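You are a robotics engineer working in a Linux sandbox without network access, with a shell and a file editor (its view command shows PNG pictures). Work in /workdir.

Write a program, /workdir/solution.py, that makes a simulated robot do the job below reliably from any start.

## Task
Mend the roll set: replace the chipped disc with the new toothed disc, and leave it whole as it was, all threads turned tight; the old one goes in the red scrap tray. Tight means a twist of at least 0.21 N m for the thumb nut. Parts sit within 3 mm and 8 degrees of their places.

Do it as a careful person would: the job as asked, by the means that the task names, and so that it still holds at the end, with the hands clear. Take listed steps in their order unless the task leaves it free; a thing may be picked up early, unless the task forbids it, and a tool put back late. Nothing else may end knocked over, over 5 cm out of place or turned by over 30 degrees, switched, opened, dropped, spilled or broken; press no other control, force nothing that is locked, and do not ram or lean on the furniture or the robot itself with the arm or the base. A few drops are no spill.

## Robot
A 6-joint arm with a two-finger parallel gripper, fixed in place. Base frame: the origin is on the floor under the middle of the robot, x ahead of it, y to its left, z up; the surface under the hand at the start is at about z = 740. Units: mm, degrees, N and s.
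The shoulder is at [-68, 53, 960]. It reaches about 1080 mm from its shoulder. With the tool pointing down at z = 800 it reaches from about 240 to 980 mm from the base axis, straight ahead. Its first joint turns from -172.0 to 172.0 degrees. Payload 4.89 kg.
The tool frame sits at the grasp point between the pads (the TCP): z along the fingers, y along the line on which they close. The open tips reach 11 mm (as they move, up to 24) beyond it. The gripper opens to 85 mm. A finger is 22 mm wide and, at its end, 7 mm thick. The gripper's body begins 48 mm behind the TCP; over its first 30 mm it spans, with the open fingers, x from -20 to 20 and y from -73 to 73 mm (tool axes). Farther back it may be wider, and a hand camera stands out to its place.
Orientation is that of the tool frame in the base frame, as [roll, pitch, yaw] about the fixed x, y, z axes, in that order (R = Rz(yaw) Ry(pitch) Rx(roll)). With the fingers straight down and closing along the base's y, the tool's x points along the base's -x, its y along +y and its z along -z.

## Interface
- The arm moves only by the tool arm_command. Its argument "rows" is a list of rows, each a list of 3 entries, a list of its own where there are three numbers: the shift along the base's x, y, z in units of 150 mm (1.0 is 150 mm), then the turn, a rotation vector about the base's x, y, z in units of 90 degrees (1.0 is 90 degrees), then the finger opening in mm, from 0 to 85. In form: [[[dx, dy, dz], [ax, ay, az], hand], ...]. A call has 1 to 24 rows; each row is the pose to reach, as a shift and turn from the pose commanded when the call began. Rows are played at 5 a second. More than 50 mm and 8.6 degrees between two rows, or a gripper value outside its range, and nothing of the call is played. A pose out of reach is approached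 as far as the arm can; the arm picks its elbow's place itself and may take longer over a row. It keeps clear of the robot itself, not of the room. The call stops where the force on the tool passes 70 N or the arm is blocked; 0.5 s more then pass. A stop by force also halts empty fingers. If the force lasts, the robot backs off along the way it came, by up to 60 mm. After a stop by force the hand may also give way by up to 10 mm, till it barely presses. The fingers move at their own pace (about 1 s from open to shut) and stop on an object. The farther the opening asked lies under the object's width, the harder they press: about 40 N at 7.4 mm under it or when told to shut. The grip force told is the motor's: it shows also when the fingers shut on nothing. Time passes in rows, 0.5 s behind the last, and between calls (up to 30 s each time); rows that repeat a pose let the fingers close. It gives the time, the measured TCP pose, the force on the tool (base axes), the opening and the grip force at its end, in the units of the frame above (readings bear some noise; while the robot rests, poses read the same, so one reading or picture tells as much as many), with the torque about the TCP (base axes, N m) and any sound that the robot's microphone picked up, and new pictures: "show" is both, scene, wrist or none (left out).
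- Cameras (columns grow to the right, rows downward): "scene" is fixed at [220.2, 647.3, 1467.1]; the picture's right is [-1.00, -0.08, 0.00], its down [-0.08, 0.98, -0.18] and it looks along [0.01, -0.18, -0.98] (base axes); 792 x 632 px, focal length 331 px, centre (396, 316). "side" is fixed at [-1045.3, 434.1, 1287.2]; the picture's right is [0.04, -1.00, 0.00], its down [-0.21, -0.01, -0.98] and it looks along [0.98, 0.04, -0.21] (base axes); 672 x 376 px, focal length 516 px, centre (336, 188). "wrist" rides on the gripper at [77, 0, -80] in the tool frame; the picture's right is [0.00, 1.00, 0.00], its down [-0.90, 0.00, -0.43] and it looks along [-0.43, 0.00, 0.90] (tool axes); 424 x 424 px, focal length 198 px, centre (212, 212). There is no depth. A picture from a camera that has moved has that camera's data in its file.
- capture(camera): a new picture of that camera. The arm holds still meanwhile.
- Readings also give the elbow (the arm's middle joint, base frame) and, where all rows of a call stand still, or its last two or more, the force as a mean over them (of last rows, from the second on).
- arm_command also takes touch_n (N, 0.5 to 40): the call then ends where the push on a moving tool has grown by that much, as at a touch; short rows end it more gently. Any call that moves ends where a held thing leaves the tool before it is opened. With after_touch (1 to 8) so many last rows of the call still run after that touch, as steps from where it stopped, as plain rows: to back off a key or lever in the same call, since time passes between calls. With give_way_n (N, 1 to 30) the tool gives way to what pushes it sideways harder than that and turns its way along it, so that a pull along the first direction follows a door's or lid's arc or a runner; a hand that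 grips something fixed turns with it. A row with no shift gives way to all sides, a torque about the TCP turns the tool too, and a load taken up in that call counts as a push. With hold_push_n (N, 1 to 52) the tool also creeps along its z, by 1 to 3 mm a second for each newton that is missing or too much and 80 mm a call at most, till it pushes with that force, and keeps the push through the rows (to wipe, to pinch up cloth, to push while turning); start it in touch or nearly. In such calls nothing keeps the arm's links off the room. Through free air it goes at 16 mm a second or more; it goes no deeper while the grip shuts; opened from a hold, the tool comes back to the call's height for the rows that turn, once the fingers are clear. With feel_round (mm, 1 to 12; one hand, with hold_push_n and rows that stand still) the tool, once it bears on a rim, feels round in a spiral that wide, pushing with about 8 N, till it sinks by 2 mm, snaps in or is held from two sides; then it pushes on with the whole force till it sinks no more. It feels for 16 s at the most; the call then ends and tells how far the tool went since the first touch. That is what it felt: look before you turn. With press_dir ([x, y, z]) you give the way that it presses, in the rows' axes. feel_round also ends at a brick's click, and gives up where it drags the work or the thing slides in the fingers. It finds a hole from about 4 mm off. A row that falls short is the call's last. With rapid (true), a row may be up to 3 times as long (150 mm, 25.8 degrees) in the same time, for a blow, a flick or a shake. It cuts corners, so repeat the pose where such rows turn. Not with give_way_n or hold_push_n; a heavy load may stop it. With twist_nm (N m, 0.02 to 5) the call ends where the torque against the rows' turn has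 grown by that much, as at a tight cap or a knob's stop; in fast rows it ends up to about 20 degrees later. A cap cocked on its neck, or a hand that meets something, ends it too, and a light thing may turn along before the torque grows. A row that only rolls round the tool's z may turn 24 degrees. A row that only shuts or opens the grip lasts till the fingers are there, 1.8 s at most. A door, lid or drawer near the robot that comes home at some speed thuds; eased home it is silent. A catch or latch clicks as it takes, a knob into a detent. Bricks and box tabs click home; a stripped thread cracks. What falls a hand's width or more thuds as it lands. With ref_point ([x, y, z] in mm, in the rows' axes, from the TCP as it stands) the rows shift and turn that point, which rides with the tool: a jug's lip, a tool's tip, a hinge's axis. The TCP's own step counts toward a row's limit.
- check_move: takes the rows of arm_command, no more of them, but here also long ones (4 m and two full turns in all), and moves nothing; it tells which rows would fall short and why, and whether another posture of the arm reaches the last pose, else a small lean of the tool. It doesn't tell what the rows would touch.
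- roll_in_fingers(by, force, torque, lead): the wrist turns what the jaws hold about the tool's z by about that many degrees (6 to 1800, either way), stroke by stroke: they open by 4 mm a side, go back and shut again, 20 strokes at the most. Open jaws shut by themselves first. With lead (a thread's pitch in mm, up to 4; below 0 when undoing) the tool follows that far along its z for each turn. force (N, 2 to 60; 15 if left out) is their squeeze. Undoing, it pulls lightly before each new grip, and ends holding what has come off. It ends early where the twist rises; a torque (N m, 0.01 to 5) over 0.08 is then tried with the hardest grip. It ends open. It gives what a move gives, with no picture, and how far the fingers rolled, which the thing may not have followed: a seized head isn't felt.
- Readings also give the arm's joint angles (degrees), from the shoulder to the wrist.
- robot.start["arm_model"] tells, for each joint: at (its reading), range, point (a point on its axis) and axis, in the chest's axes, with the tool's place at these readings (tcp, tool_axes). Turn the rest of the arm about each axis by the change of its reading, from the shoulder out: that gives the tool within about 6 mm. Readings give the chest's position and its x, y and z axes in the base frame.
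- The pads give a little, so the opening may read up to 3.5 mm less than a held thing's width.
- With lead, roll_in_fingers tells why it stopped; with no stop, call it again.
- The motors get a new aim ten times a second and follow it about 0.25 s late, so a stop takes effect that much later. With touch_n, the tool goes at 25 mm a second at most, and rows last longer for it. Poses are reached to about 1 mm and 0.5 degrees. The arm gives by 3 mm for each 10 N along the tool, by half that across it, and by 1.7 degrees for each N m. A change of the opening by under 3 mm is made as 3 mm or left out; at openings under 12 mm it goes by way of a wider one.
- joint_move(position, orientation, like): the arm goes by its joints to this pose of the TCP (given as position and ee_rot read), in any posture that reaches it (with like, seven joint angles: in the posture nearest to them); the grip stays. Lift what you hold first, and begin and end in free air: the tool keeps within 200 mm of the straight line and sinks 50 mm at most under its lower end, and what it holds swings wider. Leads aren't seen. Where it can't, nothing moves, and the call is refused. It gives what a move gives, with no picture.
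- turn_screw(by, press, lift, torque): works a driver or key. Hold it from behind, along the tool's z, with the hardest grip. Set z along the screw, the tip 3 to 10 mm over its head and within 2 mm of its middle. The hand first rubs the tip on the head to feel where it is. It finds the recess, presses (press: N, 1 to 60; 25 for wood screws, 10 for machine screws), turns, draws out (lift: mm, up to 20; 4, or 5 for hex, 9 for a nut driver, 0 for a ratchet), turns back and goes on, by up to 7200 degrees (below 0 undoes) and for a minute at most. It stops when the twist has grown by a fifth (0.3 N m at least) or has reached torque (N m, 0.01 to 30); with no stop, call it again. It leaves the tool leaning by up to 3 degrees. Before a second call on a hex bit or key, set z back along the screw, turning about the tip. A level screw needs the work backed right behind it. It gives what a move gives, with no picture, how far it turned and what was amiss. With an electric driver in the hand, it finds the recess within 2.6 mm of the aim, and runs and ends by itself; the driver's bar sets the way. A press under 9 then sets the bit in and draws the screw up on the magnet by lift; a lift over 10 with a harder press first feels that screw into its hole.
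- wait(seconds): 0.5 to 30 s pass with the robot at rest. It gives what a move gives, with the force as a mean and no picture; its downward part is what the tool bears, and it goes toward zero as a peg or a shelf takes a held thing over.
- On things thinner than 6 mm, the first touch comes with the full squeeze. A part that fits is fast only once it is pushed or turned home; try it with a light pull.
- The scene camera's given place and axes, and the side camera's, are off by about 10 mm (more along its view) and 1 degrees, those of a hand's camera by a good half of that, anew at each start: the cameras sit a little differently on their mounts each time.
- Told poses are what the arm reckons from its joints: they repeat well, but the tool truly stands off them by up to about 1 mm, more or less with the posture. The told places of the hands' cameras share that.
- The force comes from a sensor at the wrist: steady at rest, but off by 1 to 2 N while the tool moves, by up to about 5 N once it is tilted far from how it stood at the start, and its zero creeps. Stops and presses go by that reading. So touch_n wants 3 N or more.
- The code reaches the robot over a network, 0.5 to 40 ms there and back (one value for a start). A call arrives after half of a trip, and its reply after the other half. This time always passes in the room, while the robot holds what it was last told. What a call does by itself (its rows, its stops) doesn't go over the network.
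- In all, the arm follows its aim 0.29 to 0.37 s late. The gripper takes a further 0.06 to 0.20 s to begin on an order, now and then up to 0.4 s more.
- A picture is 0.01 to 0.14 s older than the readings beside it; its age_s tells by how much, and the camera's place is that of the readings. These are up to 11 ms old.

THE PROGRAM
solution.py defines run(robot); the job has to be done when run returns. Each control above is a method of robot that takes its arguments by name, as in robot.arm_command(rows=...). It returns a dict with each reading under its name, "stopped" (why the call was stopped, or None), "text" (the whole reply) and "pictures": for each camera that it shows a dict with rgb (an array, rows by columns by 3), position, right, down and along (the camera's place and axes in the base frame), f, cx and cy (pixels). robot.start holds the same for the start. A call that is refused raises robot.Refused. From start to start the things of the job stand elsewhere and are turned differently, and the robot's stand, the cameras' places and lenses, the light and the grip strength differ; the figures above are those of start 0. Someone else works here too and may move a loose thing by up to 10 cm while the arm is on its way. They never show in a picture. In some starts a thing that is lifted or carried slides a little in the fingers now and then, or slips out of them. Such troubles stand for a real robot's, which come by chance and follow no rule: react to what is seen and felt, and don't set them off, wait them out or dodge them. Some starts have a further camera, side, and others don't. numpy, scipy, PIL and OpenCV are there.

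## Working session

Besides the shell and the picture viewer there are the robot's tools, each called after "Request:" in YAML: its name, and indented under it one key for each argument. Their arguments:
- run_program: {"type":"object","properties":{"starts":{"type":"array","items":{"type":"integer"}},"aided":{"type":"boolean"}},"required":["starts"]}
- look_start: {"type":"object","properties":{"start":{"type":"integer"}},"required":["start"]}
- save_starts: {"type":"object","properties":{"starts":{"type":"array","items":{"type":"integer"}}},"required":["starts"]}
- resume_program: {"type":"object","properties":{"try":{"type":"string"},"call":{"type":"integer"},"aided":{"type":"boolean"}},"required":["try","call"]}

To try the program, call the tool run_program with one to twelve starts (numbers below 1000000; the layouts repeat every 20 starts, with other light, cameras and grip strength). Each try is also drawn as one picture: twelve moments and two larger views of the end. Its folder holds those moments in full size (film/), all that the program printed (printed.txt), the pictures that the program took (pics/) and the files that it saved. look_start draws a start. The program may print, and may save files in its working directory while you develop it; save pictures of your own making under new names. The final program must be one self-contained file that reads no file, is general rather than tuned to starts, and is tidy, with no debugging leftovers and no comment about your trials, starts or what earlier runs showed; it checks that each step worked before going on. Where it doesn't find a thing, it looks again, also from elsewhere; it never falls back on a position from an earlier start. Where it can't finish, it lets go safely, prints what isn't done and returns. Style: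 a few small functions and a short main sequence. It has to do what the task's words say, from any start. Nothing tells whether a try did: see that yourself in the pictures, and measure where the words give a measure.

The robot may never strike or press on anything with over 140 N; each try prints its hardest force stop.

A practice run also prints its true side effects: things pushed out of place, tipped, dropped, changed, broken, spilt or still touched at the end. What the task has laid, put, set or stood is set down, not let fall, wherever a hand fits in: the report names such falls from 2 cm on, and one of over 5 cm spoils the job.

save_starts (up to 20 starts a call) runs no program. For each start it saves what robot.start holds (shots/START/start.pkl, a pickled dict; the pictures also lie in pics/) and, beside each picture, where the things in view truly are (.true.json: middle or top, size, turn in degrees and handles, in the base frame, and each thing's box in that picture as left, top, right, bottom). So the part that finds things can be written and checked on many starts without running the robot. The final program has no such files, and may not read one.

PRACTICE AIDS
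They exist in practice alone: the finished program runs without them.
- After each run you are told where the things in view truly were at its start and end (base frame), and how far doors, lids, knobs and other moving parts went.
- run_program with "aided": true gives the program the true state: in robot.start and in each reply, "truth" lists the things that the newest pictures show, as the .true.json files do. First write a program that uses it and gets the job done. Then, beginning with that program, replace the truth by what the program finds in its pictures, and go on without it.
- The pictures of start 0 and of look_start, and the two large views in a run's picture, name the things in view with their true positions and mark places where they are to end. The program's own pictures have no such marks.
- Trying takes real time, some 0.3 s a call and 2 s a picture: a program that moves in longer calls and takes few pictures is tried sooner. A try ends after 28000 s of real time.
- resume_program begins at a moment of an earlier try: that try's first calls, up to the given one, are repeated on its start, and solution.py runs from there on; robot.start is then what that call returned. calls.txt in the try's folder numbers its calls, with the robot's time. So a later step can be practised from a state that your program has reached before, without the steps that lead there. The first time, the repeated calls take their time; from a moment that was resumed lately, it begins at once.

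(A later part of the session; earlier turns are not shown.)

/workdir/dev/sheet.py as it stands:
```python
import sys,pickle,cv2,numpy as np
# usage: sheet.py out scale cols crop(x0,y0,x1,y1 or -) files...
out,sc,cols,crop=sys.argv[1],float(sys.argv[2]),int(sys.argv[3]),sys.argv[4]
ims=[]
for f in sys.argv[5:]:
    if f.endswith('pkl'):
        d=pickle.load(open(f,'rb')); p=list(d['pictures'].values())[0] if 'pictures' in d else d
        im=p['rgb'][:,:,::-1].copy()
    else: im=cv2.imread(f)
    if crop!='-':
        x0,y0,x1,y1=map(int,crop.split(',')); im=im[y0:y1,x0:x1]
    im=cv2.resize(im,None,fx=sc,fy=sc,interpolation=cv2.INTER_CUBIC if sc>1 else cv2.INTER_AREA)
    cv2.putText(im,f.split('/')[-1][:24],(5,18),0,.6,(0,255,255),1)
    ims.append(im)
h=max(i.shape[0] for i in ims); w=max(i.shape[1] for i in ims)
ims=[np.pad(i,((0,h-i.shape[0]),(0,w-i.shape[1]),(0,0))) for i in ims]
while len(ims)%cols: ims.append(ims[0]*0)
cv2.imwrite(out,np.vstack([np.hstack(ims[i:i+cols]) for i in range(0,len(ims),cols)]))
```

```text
[{'name': 'roll frame', 'centre': [672.0, 192.0, 792.0], 'size': [200.0, 90.0, 104.0], 'yaw': -89.0, 'tilt': 0, 'foot_top_z': [740.0, 844.0]}, {'name': 'drive gear', 'centre': [671.0, 212.0, 761.0], 'size': [38.0, 39.0, 10.0], 'yaw': -89.0, 'tilt': 0, 'foot_top_z': [756.0, 766.0]}, {'name': 'drive gear', 'centre': [672.0, 172.0, 761.0], 'size': [38.0, 39.0, 10.0], 'yaw': -79.0, 'tilt': 0, 'foot_top_z': [756.0, 766.0]}, {'name': 'toothed disc', 'centre': [671.0, 212.0, 771.0], 'size': [47.0, 48.0, 10.0], 'yaw': -89.0, 'tilt': 0, 'foot_top_z': [766.0, 776.0]}, {'name': 'spacing collar', 'centre': [672.0, 172.0, 771.0], 'size': [28.0, 28.0, 10.0], 'yaw': -79.0, 'tilt': 0, 'foot_top_z': [766.0, 776.0]}, {'name': 'spacing collar', 'centre': [671.0, 212.0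, 781.0], 'size': [28.0, 28.0, 10.0], 'yaw': -89.0, 'tilt': 0, 'foot_top_z': [776.0, 786.0]}, {'name': 'toothed disc', 'centre': [524.0, 231.0, 745.0], 'size': [47.0, 48.0, 10.0], 'yaw': -179.0, 'tilt': 0, 'foot_top_z': [740.0, 750.0]}, {'name': 'toothed disc', 'centre': [671.0, 212.0, 791.0], 'size': [47.0, 48.0, 10.0], 'yaw': -89.0, 'tilt': 0, 'foot_top_z': [786.0, 796.0]}, {'name': 'spacing collar', 'centre': [672.0, 172.0, 791.0], 'size': [28.0, 28.0, 10.0], 'yaw': -79.0, 'tilt': 0, 'foot_top_z': [786.0, 796.0]}, {'name': 'bearing plate', 'centre': [672.0, 192.0, 810.0], 'size': [184.0, 40.0, 26.0], 'yaw': -89.0, 'tilt': 0, 'foot_top_z': [797.0, 823.0]}, {'name': 'hand crank', 'centre': [644.0, 211.0, 842.0], 'size': [27.0, 80.0, 40.0], 'yaw': -89.0, 'tilt': 3, 'foot_top_z': [820.0, 865.0]}, {'name': 'thumb nut', 'centre': [671.0, 268.0, 814.0], 'size': [30.0, 30.0, 14.0], 'yaw': -89.0, 'tilt': 0, 'foot_top_z': [807.0, 821.0]}, {'name': 'thumb nut', 'centre': [672.0, 116.0, 814.0], 'size': [30.0, 30.0, 14.0], 'yaw': -89.0, 'tilt': 0, 'foot_top_z': [807.0, 821.0]}, {'name': 'chipped disc', 'centre': [672.0, 172.0, 781.0], 'size': [47.0, 48.0, 10.0], 'yaw': -79.0, 'tilt': 0, 'foot_top_z': [776.0, 786.0]}, {'name': 'red scrap tray', 'top': [555.0, -8.0, 744.0], 'size': [124.0, 94.0], 'yaw': -113.0}, {'name': 'leaflet', 'centre': [849.0, 283.0, 873.0], 'size': [420.0, 193.0, 265.0], 'yaw': -89.0, 'tilt': 0, 'foot_top_z': [740.0, 1005.0]}]

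start 37: the program ran to its end; ended at 23 s after 16 calls; force stops 0; side effects: none; picture: runs/009_start37/film.png
truly, at the start (base frame, mm): roll frame middle [436.0, 426.0, 792.0], turned 13.0 degrees; drive gear middle [416.0, 422.0, 761.0], turned 13.0 degrees; drive gear middle [455.0, 431.0, 761.0], turned 23.0 degrees; toothed disc middle [416.0, 422.0, 771.0], turned 13.0 degrees; spacing collar middle [455.0, 431.0, 771.0], turned 23.0 degrees; spacing collar middle [416.0, 422.0, 781.0], turned 13.0 degrees; toothed disc middle [351.0, 615.0, 745.0], turned 138.0 degrees; toothed disc middle [416.0, 422.0, 791.0], turned 13.0 degrees; spacing collar middle [455.0, 431.0, 791.0], turned 23.0 degrees; bearing plate middle [436.0, 426.0, 810.0], turned 13.0 degrees; hand crank middle [423.0, 395.0, 842.0], turned 13.0 degrees; thumb nut middle [362.0, 409.0, 814.0], turned 13.0 degrees; thumb nut middle [510.0, 444.0, 814.0], turned 13.0 degrees; chipped disc middle [455.0, 431.0, 781.0], turned 23.0 degrees; red scrap tray top [568.0, 270.0, 744.0], turned -75.0 degrees; scrap tray middle [568.0, 270.0, 752.0], turned -75.0 degrees
truly, at the end (base frame, mm): roll frame middle [436.0, 426.0, 792.0], turned 13.0 degrees; drive gear middle [416.0, 422.0, 761.0], turned 13.0 degrees; drive gear middle [455.0, 431.0, 761.0], turned 23.0 degrees; toothed disc middle [416.0, 422.0, 771.0], turned 13.0 degrees; spacing collar middle [455.0, 431.0, 771.0], turned 23.0 degrees; spacing collar middle [416.0, 422.0, 781.0], turned 13.0 degrees; toothed disc middle [351.0, 615.0, 745.0], turned 138.0 degrees; toothed disc middle [416.0, 422.0, 791.0], turned 13.0 degrees; spacing collar middle [455.0, 431.0, 791.0], turned 23.0 degrees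; bearing plate middle [436.0, 426.0, 810.0], turned 13.0 degrees; hand crank middle [423.0, 395.0, 842.0], turned 13.0 degrees; thumb nut middle [362.0, 409.0, 814.0], turned 13.0 degrees; thumb nut middle [510.0, 444.0, 814.0], turned 13.0 degrees; chipped disc middle [455.0, 431.0, 781.0], turned 23.0 degrees; red scrap tray top [568.0, 270.0, 744.0], turned -75.0 degrees; scrap tray middle [568.0, 270.0, 752.0], turned -75.0 degrees
yaw': 23.0, 'tilt': 0, 'foot_top_z': [776.0, 786.0]}, {'name': 'red scrap tray', 'top': [568.0, 270.0, 744.0], 'size': [124.0, 94.0], 'yaw': -75.0}, {'name': 'scrap tray', 'centre': [568.0, 270.0, 752.0], 'size': [130.0, 100.0, 25.0], 'yaw': -75.0, 'tilt': 0, 'foot_top_z': [740.0, 765.0]}]
[{'name': 'roll frame', 'centre': [436.0, 426.0, 792.0], 'size': [200.0, 90.0, 104.0], 'yaw': 13.0, 'tilt': 0, 'foot_top_z': [740.0, 844.0]}, {'name': 'drive gear', 'centre': [416.0, 422.0, 761.0], 'size': [38.0, 39.0, 10.0], 'yaw': 13.0, 'tilt': 0, 'foot_top_z': [756.0, 766.0]}, {'name': 'drive gear', 'centre': [455.0, 431.0, 761.0], 'size': [38.0, 39.0, 10.0], 'yaw': 23.0, 'tilt': 0, 'foot_top_z': [756.0, 766.0]}, {'name': 'toothed disc', 'centre': [416.0, 422.0, 771.0], 'size': [47.0, 48.0, 10.0], 'yaw': 13.0, 'tilt': 0, 'foot_top_z': [766.0, 776.0]}, {'name': 'spacing collar', 'centre': [455.0, 431.0, 771.0], 'size': [28.0, 28.0, 10.0], 'yaw': 23.0, 'tilt': 0, 'foot_top_z': [766.0, 776.0]}, {'name': 'spacing collar', 'centre': [416.0, 422.0, 781.0], 'size': [28.0, 28.0, 10.0], 'yaw': 13.0, 'tilt': 0, 'foot_top_z': [776.0, 786.0]}, {'name': 'toothed disc', 'centre': [351.0, 615.0, 745.0], 'size': [47.0, 48.0, 10.0], 'yaw': 138.0, 'tilt': 0, 'foot_top_z': [740.0, 750.0]}, {'name': 'toothed disc', 'centre': [416.0, 422.0, 791.0], 'size': [47.0, 48.0, 10.0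], 'yaw': 13.0, 'tilt': 0, 'foot_top_z': [786.0, 796.0]}, {'name': 'spacing collar', 'centre': [455.0, 431.0, 791.0], 'size': [28.0, 28.0, 10.0], 'yaw': 23.0, 'tilt': 0, 'foot_top_z': [786.0, 796.0]}, {'name': 'bearing plate', 'centre': [436.0, 426.0, 810.0], 'size': [184.0, 40.0, 26.0], 'yaw': 13.0, 'tilt': 0, 'foot_top_z': [797.0, 823.0]}, {'name': 'hand crank', 'centre': [423.0, 395.0, 842.0], 'size': [27.0, 80.0, 40.0], 'yaw': 13.0, 'tilt': 3, 'foot_top_z': [820.0, 865.0]}, {'name': 'thumb nut', 'centre': [362.0, 409.0, 814.0], 'size': [30.0, 30.0, 14.0], 'yaw': 13.0, 'tilt': 0, 'foot_top_z': [807.0, 821.0]}, {'name': 'thumb nut', 'centre': [510.0, 444.0, 814.0], 'size': [30.0, 30.0, 14.0], 'yaw': 13.0, 'tilt': 0, 'foot_top_z': [807.0, 821.0]}, {'name': 'chipped disc', 'centre': [455.0, 431.0, 781.0], 'size': [47.0, 48.0, 10.0], 'yaw': 23.0, 'tilt': 0, 'foot_top_z': [776.0, 786.0]}, {'name': 'red scrap tray', 'top': [568.0, 270.0, 744.0], 'size': [124.0, 94.0], 'yaw': -75.0}, {'name': 'scrap tray', 'centre': [568.0, 270.0, 752.0], 'size': [130.0, 100.0, 25.0], 'yaw': -75.0, 'tilt': 0, 'foot_top_z': [740.0, 765.0]}]

start 39: the program ran to its end; ended at 25 s after 16 calls; force stops 0; side effects: none; picture: runs/009_start39/film.png
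truly, at the start (base frame, mm): roll frame middle [474.0, 377.0, 792.0], turned -128.0 degrees; drive gear middle [486.0, 393.0, 761.0], turned -128.0 degrees; drive gear middle [462.0, 361.0, 761.0], turned -118.0 degrees; toothed disc middle [486.0, 393.0, 771.0], turned -128.0 degrees; spacing collar middle [462.0, 361.0, 771.0], turned -118.0 degrees; spacing collar middle [486.0, 393.0, 781.0], turned -128.0 degrees; toothed disc middle [341.0, 619.0, 745.0], turned -32.0 degrees; toothed disc middle [486.0, 393.0, 791.0], turned -128.0 degrees; spacing collar middle [462.0, 361.0, 791.0], turned -118.0 degrees; bearing plate middle [474.0, 377.0, 810.0], turned -128.0 degrees; hand crank middle [465.0, 409.0, 842.0], turned -128.0 degrees; thumb nut middle [520.0, 437.0, 814.0], turned -128.0 degrees; thumb nut middle [428.0, 316.0, 814.0], turned -128.0 degrees; chipped disc middle [462.0, 361.0, 781.0], turned -118.0 degrees; red scrap tray top [762.0, 365.0, 744.0], turned -15.0 degrees
truly, at the end (base frame, mm): roll frame middle [474.0, 377.0, 792.0], turned -128.0 degrees; drive gear middle [486.0, 393.0, 761.0], turned -128.0 degrees; drive gear middle [462.0, 361.0, 761.0], turned -118.0 degrees; toothed disc middle [486.0, 393.0, 771.0], turned -128.0 degrees; spacing collar middle [462.0, 361.0, 771.0], turned -118.0 degrees; spacing collar middle [486.0, 393.0, 781.0], turned -128.0 degrees; toothed disc middle [341.0, 619.0, 745.0], turned -32.0 degrees; toothed disc middle [486.0, 393.0, 791.0], turned -128.0 degrees; spacing collar middle [462.0, 361.0, 791.0], turned -118.0 degrees; bearing plate middle [474.0, 377.0, 810.0], turned -128.0 degrees; hand crank middle [465.0, 409.0, 842.0], turned -128.0 degrees; thumb nut middle [520.0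, 437.0, 814.0], turned -128.0 degrees; thumb nut middle [428.0, 316.0, 814.0], turned -128.0 degrees; chipped disc middle [462.0, 361.0, 781.0], turned -118.0 degrees; red scrap tray top [762.0, 365.0, 744.0], turned -15.0 degrees; scrap tray middle [762.0, 365.0, 752.0], turned -15.0 degrees
ot_top_z': [776.0, 786.0]}, {'name': 'red scrap tray', 'top': [762.0, 365.0, 744.0], 'size': [124.0, 94.0], 'yaw': -15.0}, {'name': 'scrap tray', 'centre': [762.0, 365.0, 752.0], 'size': [130.0, 100.0, 25.0], 'yaw': -15.0, 'tilt': 0, 'foot_top_z': [740.0, 765.0]}]
[{'name': 'roll frame', 'centre': [474.0, 377.0, 792.0], 'size': [200.0, 90.0, 104.0], 'yaw': -128.0, 'tilt': 0, 'foot_top_z': [740.0, 844.0]}, {'name': 'drive gear', 'centre': [486.0, 393.0, 761.0], 'size': [38.0, 39.0, 10.0], 'yaw': -128.0, 'tilt': 0, 'foot_top_z': [756.0, 766.0]}, {'name': 'drive gear', 'centre': [462.0, 361.0, 761.0], 'size': [38.0, 39.0, 10.0], 'yaw': -118.0, 'tilt': 0, 'foot_top_z': [756.0, 766.0]}, {'name': 'toothed disc', 'centre': [486.0, 393.0, 771.0], 'size': [47.0, 48.0, 10.0], 'yaw': -128.0, 'tilt': 0, 'foot_top_z': [766.0, 776.0]}, {'name': 'spacing collar', 'centre': [462.0, 361.0, 771.0], 'size': [28.0, 28.0, 10.0], 'yaw': -118.0, 'tilt': 0, 'foot_top_z': [766.0, 776.0]}, {'name': 'spacing collar', 'centre': [486.0, 393.0, 781.0], 'size': [28.0, 28.0, 10.0], 'yaw': -128.0, 'tilt': 0, 'foot_top_z': [776.0, 786.0]}, {'name': 'toothed disc', 'centre': [341.0, 619.0, 745.0], 'size': [47.0, 48.0, 10.0], 'yaw': -32.0, 'tilt': 0, 'foot_top_z': [740.0, 750.0]}, {'name': 'toothed disc', 'centre': [486.0, 393.0, 791.0], 'size': [47.0, 48.0, 10.0], 'yaw': -128.0, 'tilt': 0, 'foot_top_z': [786.0, 796.0]}, {'name': 'spacing collar', 'centre': [462.0, 361.0, 791.0], 'size': [28.0, 28.0, 10.0], 'yaw': -118.0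, 'tilt': 0, 'foot_top_z': [786.0, 796.0]}, {'name': 'bearing plate', 'centre': [474.0, 377.0, 810.0], 'size': [184.0, 40.0, 26.0], 'yaw': -128.0, 'tilt': 0, 'foot_top_z': [797.0, 823.0]}, {'name': 'hand crank', 'centre': [465.0, 409.0, 842.0], 'size': [27.0, 80.0, 40.0], 'yaw': -128.0, 'tilt': 3, 'foot_top_z': [820.0, 865.0]}, {'name': 'thumb nut', 'centre': [520.0, 437.0, 814.0], 'size': [30.0, 30.0, 14.0], 'yaw': -128.0, 'tilt': 0, 'foot_top_z': [807.0, 821.0]}, {'name': 'thumb nut', 'centre': [428.0, 316.0, 814.0], 'size': [30.0, 30.0, 14.0], 'yaw': -128.0, 'tilt': 0, 'foot_top_z': [807.0, 821.0]}, {'name': 'chipped disc', 'centre': [462.0, 361.0, 781.0], 'size': [47.0, 48.0, 10.0], 'yaw': -118.0, 'tilt': 0, 'foot_top_z': [776.0, 786.0]}, {'name': 'red scrap tray', 'top': [762.0, 365.0, 744.0], 'size': [124.0, 94.0], 'yaw': -15.0}, {'name': 'scrap tray', 'centre': [762.0, 365.0, 752.0], 'size': [130.0, 100.0, 25.0], 'yaw': -15.0, 'tilt': 0, 'foot_top_z': [740.0, 765.0]}]
```

```bash
cd /workdir; ls runs; python3 dev/sheet.py v/a.jpg 0.9 5 - runs/*_start{21,23,26,29,30}/s0.pkl runs/*_start{21,23,26,29,30}/c1.pkl runs/*_start{33,34,36,37,39}/s0.pkl runs/*_start{33,34,36,37,39}/c1.pkl
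```

```text
002_start0
003_start2
004_start2
005_start2
006_start2
007_start2
008_start2
009_start21
009_start23
009_start26
009_start29
009_start30
009_start33
009_start34
009_start36
009_start37
009_start39
```

View /workdir/v/a.jpg

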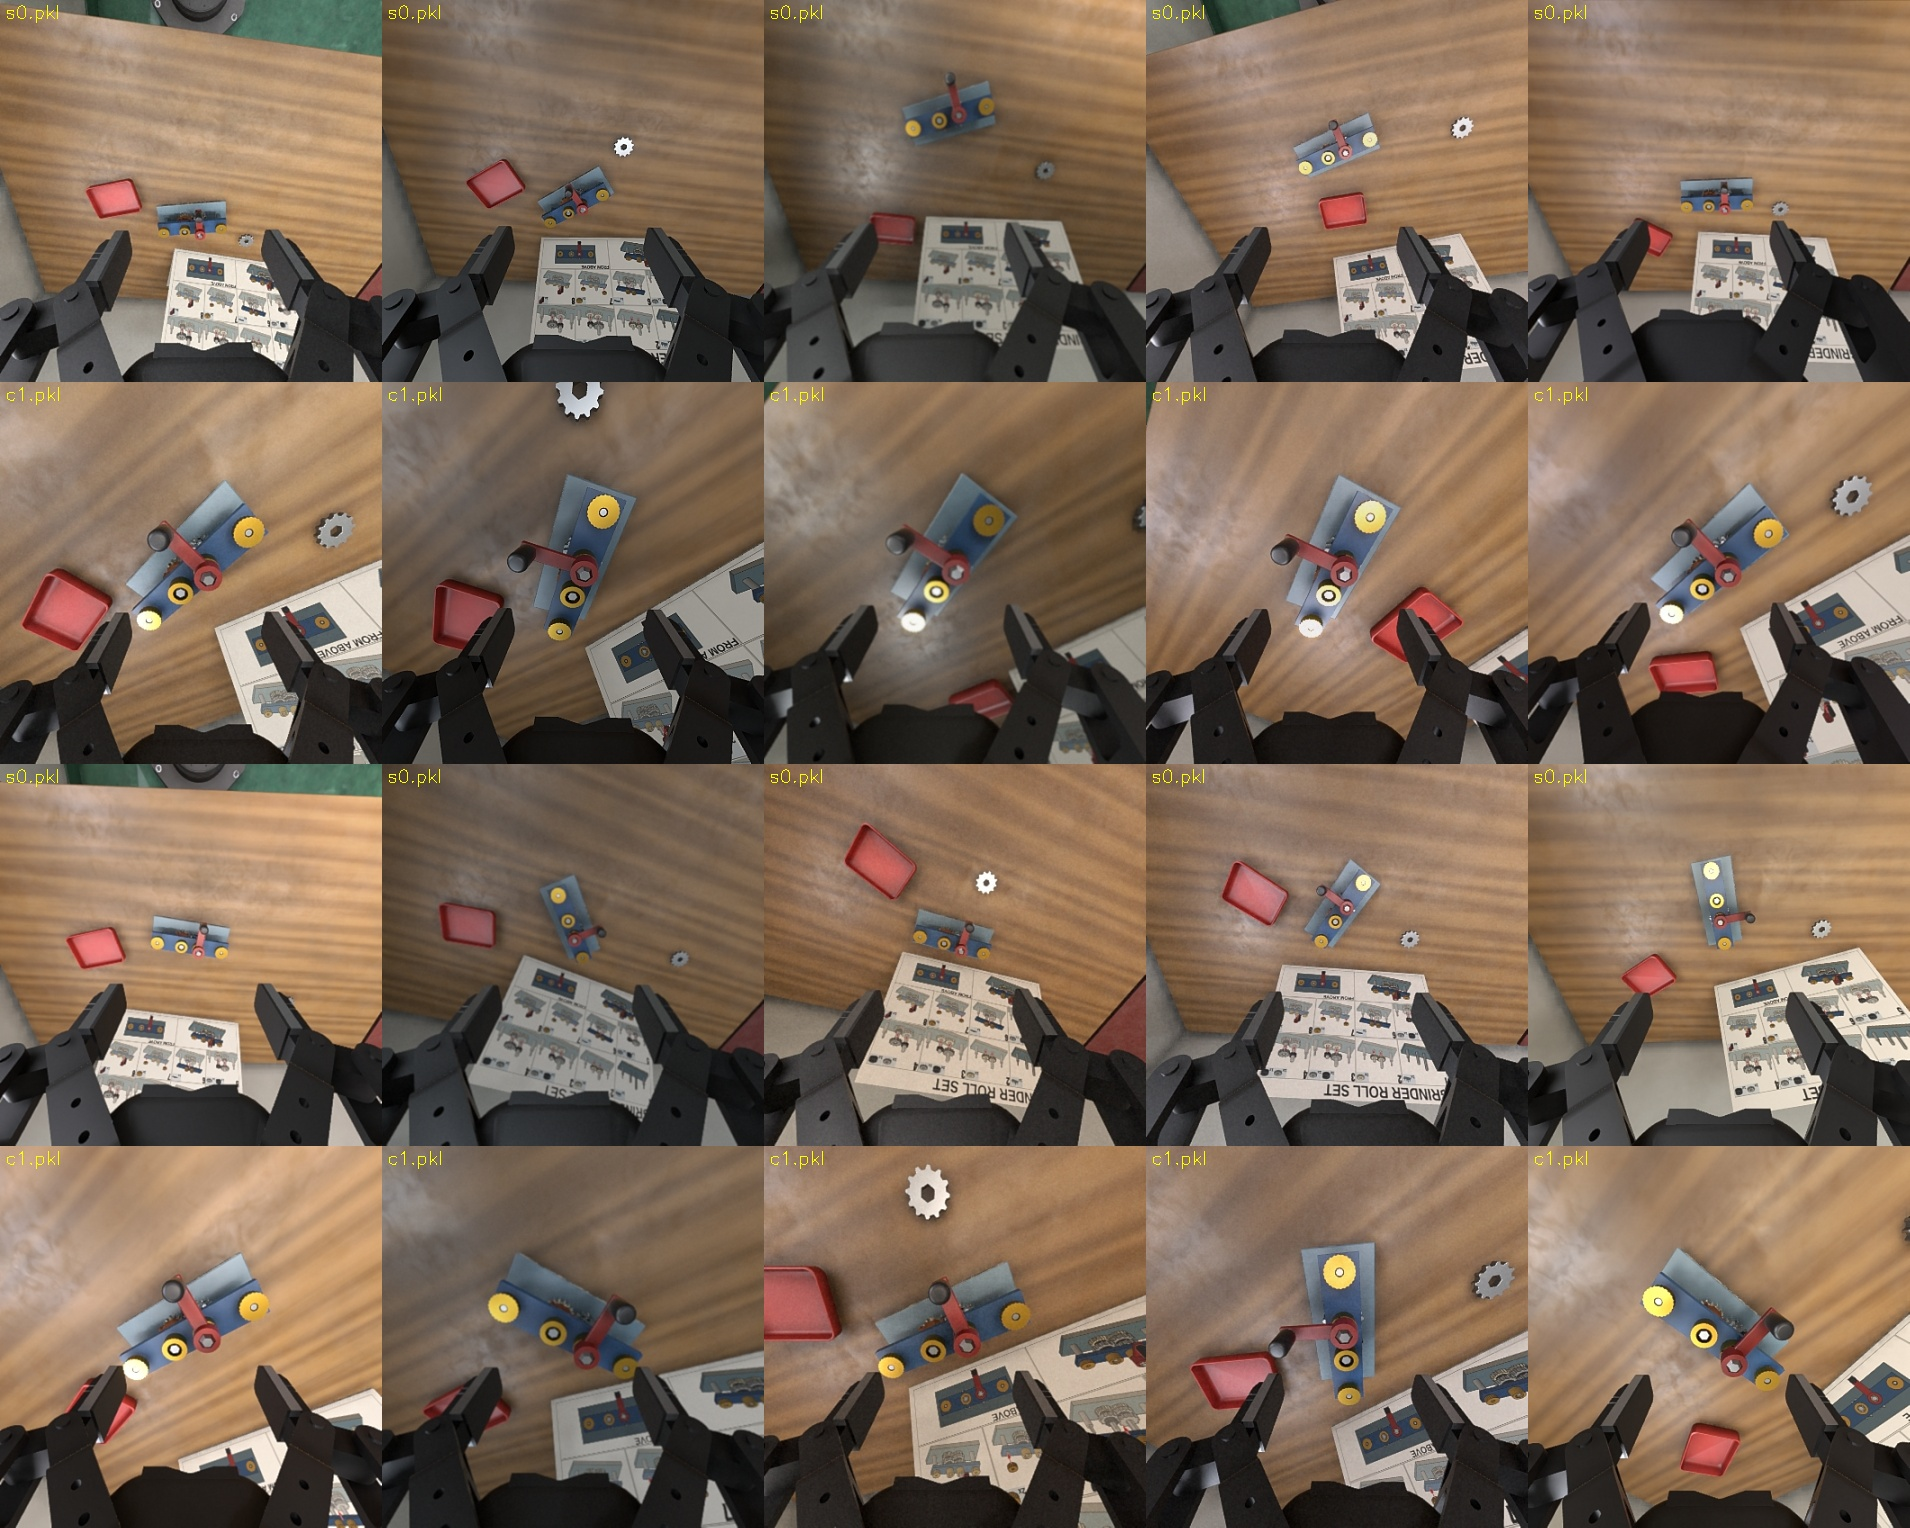

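```bash
cd /workdir && ls -la . dev runs shots | head -100 && cat dev/base.py
```

```text
.:
total 44
drwxr-xr-x  8 agent agent 4096 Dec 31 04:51 .
drwxr-xr-x 22 root  root  4096 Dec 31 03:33 ..
drwxr-xr-x  2 agent agent 4096 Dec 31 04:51 dev
drwxr-xr-x  2 agent agent 4096 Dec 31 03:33 pics
drwxr-xr-x 19 agent agent 4096 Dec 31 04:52 runs
drwxr-xr-x 22 agent agent 4096 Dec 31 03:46 shots
-rw-r--r--  1 agent agent 4412 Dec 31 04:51 solution.py
drwxr-xr-x  3 agent agent 4096 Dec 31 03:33 start0
drwxr-xr-x  2 agent agent 4096 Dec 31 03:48 v

dev:
total 52
drwxr-xr-x 2 agent agent 4096 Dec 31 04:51 .
drwxr-xr-x 8 agent agent 4096 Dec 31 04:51 ..
-rw-r--r-- 1 agent agent 3653 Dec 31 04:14 base.py
-rw-r--r-- 1 agent agent  631 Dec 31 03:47 e1.py
-rw-r--r-- 1 agent agent 1048 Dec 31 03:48 e2.py
-rw-r--r-- 1 agent agent 1458 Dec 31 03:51 e3.py
-rw-r--r-- 1 agent agent  526 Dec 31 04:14 e4.py
-rw-r--r-- 1 agent agent 1967 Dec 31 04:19 e5.py
-rw-r--r-- 1 agent agent 1978 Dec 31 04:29 e6.py
-rw-r--r-- 1 agent agent 1760 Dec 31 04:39 e7.py
-rw-r--r-- 1 agent agent  759 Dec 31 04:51 e8.py
-rw-r--r-- 1 agent agent  785 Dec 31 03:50 ortho.py
-rw-r--r-- 1 agent agent  923 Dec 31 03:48 sheet.py

runs:
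total 76
drwxr-xr-x 19 agent agent 4096 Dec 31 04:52 .
drwxr-xr-x  8 agent agent 4096 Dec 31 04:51 ..
drwxr-xr-x  4 agent agent 4096 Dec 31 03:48 002_start0
drwxr-xr-x  4 agent agent 4096 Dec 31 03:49 003_start2
drwxr-xr-x  4 agent agent 4096 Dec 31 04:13 004_start2
drwxr-xr-x  4 agent agent 4096 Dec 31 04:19 005_start2
drwxr-xr-x  4 agent agent 4096 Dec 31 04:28 006_start2
drwxr-xr-x  4 agent agent 4096 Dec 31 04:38 007_start2
drwxr-xr-x  4 agent agent 4096 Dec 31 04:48 008_start2
drwxr-xr-x  4 agent agent 4096 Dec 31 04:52 009_start21
drwxr-xr-x  4 agent agent 4096 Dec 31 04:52 009_start23
drwxr-xr-x  4 agent agent 4096 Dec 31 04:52 009_start26
drwxr-xr-x  4 agent agent 4096 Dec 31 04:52 009_start29
drwxr-xr-x  4 agent agent 4096 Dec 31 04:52 009_start30
drwxr-xr-x  4 agent agent 4096 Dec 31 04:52 009_start33
drwxr-xr-x  4 agent agent 4096 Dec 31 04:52 009_start34
drwxr-xr-x  4 agent agent 4096 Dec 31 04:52 009_start36
drwxr-xr-x  4 agent agent 4096 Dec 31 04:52 009_start37
drwxr-xr-x  4 agent agent 4096 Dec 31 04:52 009_start39

shots:
total 88
drwxr-xr-x 22 agent agent 4096 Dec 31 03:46 .
drwxr-xr-x  8 agent agent 4096 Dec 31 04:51 ..
drwxr-xr-x  3 agent agent 4096 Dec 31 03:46 0
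drwxr-xr-x  3 agent agent 4096 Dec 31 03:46 1
drwxr-xr-x  3 agent agent 4096 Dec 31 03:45 10
drwxr-xr-x  3 agent agent 4096 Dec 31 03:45 11
drwxr-xr-x  3 agent agent 4096 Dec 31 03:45 12
drwxr-xr-x  3 agent agent 4096 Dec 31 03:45 13
drwxr-xr-x  3 agent agent 4096 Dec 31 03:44 14
drwxr-xr-x  3 agent agent 4096 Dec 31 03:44 15
drwxr-xr-x  3 agent agent 4096 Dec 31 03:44 16
drwxr-xr-x  3 agent agent 4096 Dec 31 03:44 17
drwxr-xr-x  3 agent agent 4096 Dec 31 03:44 18
drwxr-xr-x  3 agent agent 4096 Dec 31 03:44 19
drwxr-xr-x  3 agent agent 4096 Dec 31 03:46 2
drwxr-xr-x  3 agent agent 4096 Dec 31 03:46 3
drwxr-xr-x  3 agent agent 4096 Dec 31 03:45 4
drwxr-xr-x  3 agent agent 4096 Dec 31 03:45 5
drwxr-xr-x  3 agent agent 4096 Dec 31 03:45 6
drwxr-xr-x  3 agent agent 4096 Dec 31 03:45 7
drwxr-xr-x  3 agent agent 4096 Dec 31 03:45 8
drwxr-xr-x  3 agent agent 4096 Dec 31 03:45 9
import pickle
import numpy as np, cv2
from scipy.spatial.transform import Rotation as Rot

CAM_P = np.array([77., 0, -80])
def down(yaw, lean=0.0):
    """fingers down; the camera side (tool +x) points along `yaw`"""
    return Rot.from_euler('z', yaw, degrees=True) * Rot.from_euler('y', lean, degrees=True) * Rot.from_euler('x', 180, degrees=True)

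class Arm:
    def __init__(s, robot):
        s.robot = robot; s.r = robot.start; s.grip = 85.; s.n = 0
        s.sync()
    def sync(s):
        s.p = np.array(s.r['position'], float); s.R = Rot.from_euler('xyz', s.r['ee_rot'], degrees=True)
    def log(s, tag=''):
        r = s.r
        print(tag, 't', r['t'], 'p', r['position'], 'cmd', np.round(s.p, 1), 'rot', r['ee_rot'], 'F', r['wrist_force'], 'T', r['ft_torque'], 'w', r['width'], r['grasp_force'], 'J', r['joint angles'], 'STOP', r['stopped'])
    def go(s, p=None, R=None, grip=None, step=45., astep=8., hold=0, **kw):
        p = s.p if p is None else np.array(p, float); R = s.R if R is None else R
        if grip is not None: s.grip = float(grip)
        d = p - s.p; rv = (R * s.R.inv()).as_rotvec(degrees=True)
        n = int(max(1, np.ceil(np.linalg.norm(d) / step), np.ceil(np.linalg.norm(rv) / astep)))
        fr = [(i + 1) / n for i in range(n)] + [1.] * hold
        done = 0.
        while fr:
            part, fr = fr[:24], fr[24:]
            rows = [[list(d * (f - done) / 150), list(rv * (f - done) / 90), s.grip] for f in part]
            done = part[-1]
            s.r = s.robot.arm_command(rows=rows, **kw)
            if s.r['stopped']:
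                s.sync(); return s.r
        s.p, s.R = p, R
        return s.r
    def shot(s, name, cam='wrist'):
        r = s.robot.capture(camera=cam)
        pickle.dump(r, open(f'{name}.pkl', 'wb'))
        return r['pictures'][cam]
    def look(s, target, dist, yaw, lean=0., name=None):
        R = down(yaw, lean)
        along = R.apply([-0.429, 0, 0.903])
        p = np.array(target) - dist * along - R.apply(CAM_P)
        s.go(p, R, hold=1); s.log(name)
        if name: return s.shot(name)
    def call(s, name, **kw):
        s.r = getattr(s.robot, name)(**kw); s.sync()
        print(name, kw, '|', ' '.join(l for l in s.r['text'].split('\n') if not l.startswith(('chest', 'elbow', 'truth'))))
        return s.r
    def log(s, tag=''):
        r = s.r
        extra = {k: v for k, v in r.items() if k not in ('t','position','ee_rot','wrist_force','ft_torque','width','grasp_force','joint angles','stopped','text','pictures','elbow','chest position','chest axes','truth','arm_model')}
        print(tag, 't', r['t'], 'p', r['position'], 'rot', r['ee_rot'], 'F', r['wrist_force'], 'T', r['ft_torque'], 'w', r['width'], r['grasp_force'], 'J7', r['joint angles'][-1], (r['stopped'] or '')[:70], extra or '')
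def tip(w): return float(np.interp(w, [0, 20, 28, 40, 48, 60, 85], [24, 24.1, 23.8, 22.5, 21.4, 18.9, 10.8]))
def truth(r, *names):
    for t in r.get('truth', []):
        if any(n in t['name'] for n in names): print('   TRUE', t['name'], t.get('centre'), t['yaw'], t.get('tilt'), t.get('foot_top_z'))
C = np.array([357.4, 520.2, 0]); Y = 13.8
def F(u, v, z): return C + Rot.from_euler('z', Y, degrees=True).apply([u, v, z])
def spin(a, deg, dz=0., step=24., **kw):
    """roll about the vertical by deg (may exceed 180)"""
    n = int(np.ceil(abs(deg) / step))
    rows = [[[0, 0, dz * (i + 1) / n / 150], [0, 0, deg * (i + 1) / n / 90], a.grip] for i in range(n)]
    a.r = a.robot.arm_command(rows=rows, **kw)
    if a.r['stopped']: a.sync()
    else:
        a.p = a.p + [0, 0, dz]; a.R = Rot.from_euler('z', deg, degrees=True) * a.R
    return a.r
```

```bash
cd /workdir && cat dev/e7.py; echo ------; cat dev/e6.py | head -120; echo -----; cat dev/sheet.py; cat dev/ortho.py
```

```text
def run(robot):
    a = Arm(robot); a.grip = 20
    a.go(a.p + [0, 0, 6]); a.log('up')
    def show(tag):
        print(tag, 'err', np.round(np.array(a.r['position']) - a.p, 2), np.round((Rot.from_euler('xyz', a.r['ee_rot'], degrees=True) * a.R.inv()).as_rotvec(degrees=True), 2), 't', a.r['t'])
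    for d in ([0,0,0],[0,0,0],[.3,0,0],[.3,0,0],[-.3,0,0],[0,.3,0],[0,-.3,0],[0,0,2],[0,0,-2],[0,0,5],[0,0,-5],[0,0,10],[0,0,-10],[0,0,10],[0,0,-10],[1,0,0],[-1,0,0],[3,0,0],[-3,0,0],[0,0,30],[0,0,-30],[0,0,30],[0,0,-30]):
        a.go(a.p + d); show(str(d))
    for i in range(3):
        a.go(a.p + [0,0,10], step=1); show('slow up'); a.go(a.p - [0,0,10], step=1); show('slow down')
    for i in range(2):
        a.go(a.p + [0,0,10], hold=3); show('hold up'); a.go(a.p - [0,0,10], hold=3); show('hold down')
    a.go(F(-76, 1.5, 850), down(31.4)); show('over')
    a.go(F(-76, 1.5, 836), step=1.5, touch_n=4); a.log('touch')
    a.call('arm_command', rows=[[[0,0,0],[0,0,0],20]]*2, hold_push_n=8, feel_round=3)
    truth(robot.capture(camera='wrist'), 'nut')
    a.R = down(31.4)
    a.p[2] -= 1
    for i in range(9):
        spin(a, -320, -1.11, twist_nm=0.15); a.log('turn')
        if a.r['stopped']: break
        a.go(grip=40); spin(a, 320); a.go(grip=20); a.log('grip')
    truth(robot.capture(camera='wrist'), 'nut')
    a.r = robot.wait(seconds=.5); a.log('rest')
    for i in range(14):
        spin(a, -2); a.log('creep')
        if abs(a.r['ft_torque'][2]) > .5: break
    truth(robot.capture(camera='wrist'), 'nut')
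    a.go(grip=40); a.go(a.p + [0, 0, 100]); a.go(F(-60, -75, 930), down(270 + Y), 0); a.go(F(-60, -75, 768)); a.log()
    a.go(F(-60, -45, 768), step=1.5, touch_n=30); a.log('push')
    truth(robot.capture(camera='wrist'), 'frame')
------
def take(a, p, R, w, size, name):
    p = np.array(p, float)
    a.go([a.p[0], a.p[1], 930]); a.go([p[0], p[1], 930], R, w); a.go(p + [0, 0, 25]); a.go(p, step=5, touch_n=5); a.log('down ' + name)
    a.go(grip=size - 10); a.log('grip')
    a.go([p[0], p[1], 930]); a.shot(name + '_held')
def tests(a, name, u, yaw, z0, z1, offs):
    a.go(F(u, 0, 930), down(yaw))
    for du, dv, dy in offs:
        a.go(F(u + du, dv, z0), down(yaw + dy), hold=1)
        a.go(F(u + du, dv, z1), step=2, touch_n=6); a.log(f'{name} {du} {dv} {dy} depth {z0 - a.r["position"][2]:.1f} of {z0 - z1}')
        a.go(F(u + du, dv, z0), step=10)
    a.shot(name + '_after')
def seat(a, name, u, yaw, z0, z1, w):
    a.go(F(u, 0, z0), down(yaw), hold=1)
    a.go(F(u, 0, z1 - 4), step=3, touch_n=6); a.log(f'seat {name} {z1}')
    a.go(grip=w); a.shot(name + '_seated'); a.go(F(u, 0, 930))
def run(robot):
    a = Arm(robot)
    R0 = down(180 + Y)
    take(a, [322, 716, 741.5 + 21.4], down(223), 60, 47, 'new')
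    tests(a, 'new', 20, 190 + Y, 850, 832, [(0, 0, 0), (1.5, 0, 0), (2.5, 0, 0), (0, 1.5, 0), (0, 2.5, 0), (0, 0, 5), (0, 0, 10), (0, 0, 15)])
    seat(a, 'new', 20, 190 + Y, 850, 799, 60)
    take(a, [220, 620, 741.5 + 23.8], R0, 42, 28, 'collar')
    seat(a, 'collar', 20, 180 + Y, 852, 811, 42)
    take(a, [149.5, 640.2, 741.5 + 21.4], R0, 60, 47, 'discA')
    seat(a, 'discA', -20, 180 + Y, 872, 809, 60)
    take(a, [170.2, 479.3, 741.5 + 22.5], down(135), 55, 40, 'plate')
    tests(a, 'plate', 0, 180 + Y, 872, 828, [(0, 0, 0), (1.2, 0, 0), (0, 1.2, 0), (0, 0, 1), (2, 0, 0)])
    seat(a, 'plate', 0, 180 + Y, 872, 821, 55)
    take(a, [470.2, 300.2, 742 + 23.7], R0, 42, 30, 'nut0')
    tests(a, 'nut', -76, 180 + Y, 850, 836, [(0, 0, 0), (1, 0, 0), (0, 1, 0), (2, 0, 0), (0, 2, 0)])
    a.go(F(-76, 0, 850), R0); spin(a, a.r['joint angles'][-1] + 160)
    a.go(F(-76, 0, 836), step=2, touch_n=6); a.log('on stud'); a.shot('nut_on')
    truth(robot.capture(camera='wrist'), 'nut')
-----
import sys,pickle,cv2,numpy as np
# usage: sheet.py out scale cols crop(x0,y0,x1,y1 or -) files...
out,sc,cols,crop=sys.argv[1],float(sys.argv[2]),int(sys.argv[3]),sys.argv[4]
ims=[]
for f in sys.argv[5:]:
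    if f.endswith('pkl'):
        d=pickle.load(open(f,'rb')); p=list(d['pictures'].values())[0] if 'pictures' in d else d
        im=p['rgb'][:,:,::-1].copy()
    else: im=cv2.imread(f)
    if crop!='-':
        x0,y0,x1,y1=map(int,crop.split(',')); im=im[y0:y1,x0:x1]
    im=cv2.resize(im,None,fx=sc,fy=sc,interpolation=cv2.INTER_CUBIC if sc>1 else cv2.INTER_AREA)
    cv2.putText(im,f.split('/')[-1][:24],(5,18),0,.6,(0,255,255),1)
    ims.append(im)
h=max(i.shape[0] for i in ims); w=max(i.shape[1] for i in ims)
ims=[np.pad(i,((0,h-i.shape[0]),(0,w-i.shape[1]),(0,0))) for i in ims]
while len(ims)%cols: ims.append(ims[0]*0)
cv2.imwrite(out,np.vstack([np.hstack(ims[i:i+cols]) for i in range(0,len(ims),cols)]))
import pickle,cv2,numpy as np,json
ims=[]
for s in range(20):
    d=pickle.load(open(f'shots/{s}/start.pkl','rb')); p=d['pictures']['scene']
    X,Y=np.meshgrid(np.arange(-200,1200,4.),np.arange(1200,-200,-4.))
    P=np.stack([X,Y,X*0+740],-1)-p['position']
    z=P@p['along']; u=p['cx']+p['f']*(P@p['right'])/z; v=p['cy']+p['f']*(P@p['down'])/z
    u[z<0]=-9
    im=cv2.remap(p['rgb'][:,:,::-1].copy(),u.astype('f4'),v.astype('f4'),cv2.INTER_LINEAR)
    px=lambda x,y:(int((x+200)/4),int((1200-y)/4))
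    for r in (300,500,700,900): cv2.circle(im,px(0,0),r//4,(255,255,0),1)
    cv2.circle(im,px(*d['position'][:2]),4,(0,255,255),-1)
    cv2.putText(im,str(s),(10,30),0,1,(0,255,255),2); ims.append(im)
cv2.imwrite('v/a.jpg',np.vstack([np.hstack(ims[i:i+5]) for i in range(0,20,5)]))
```

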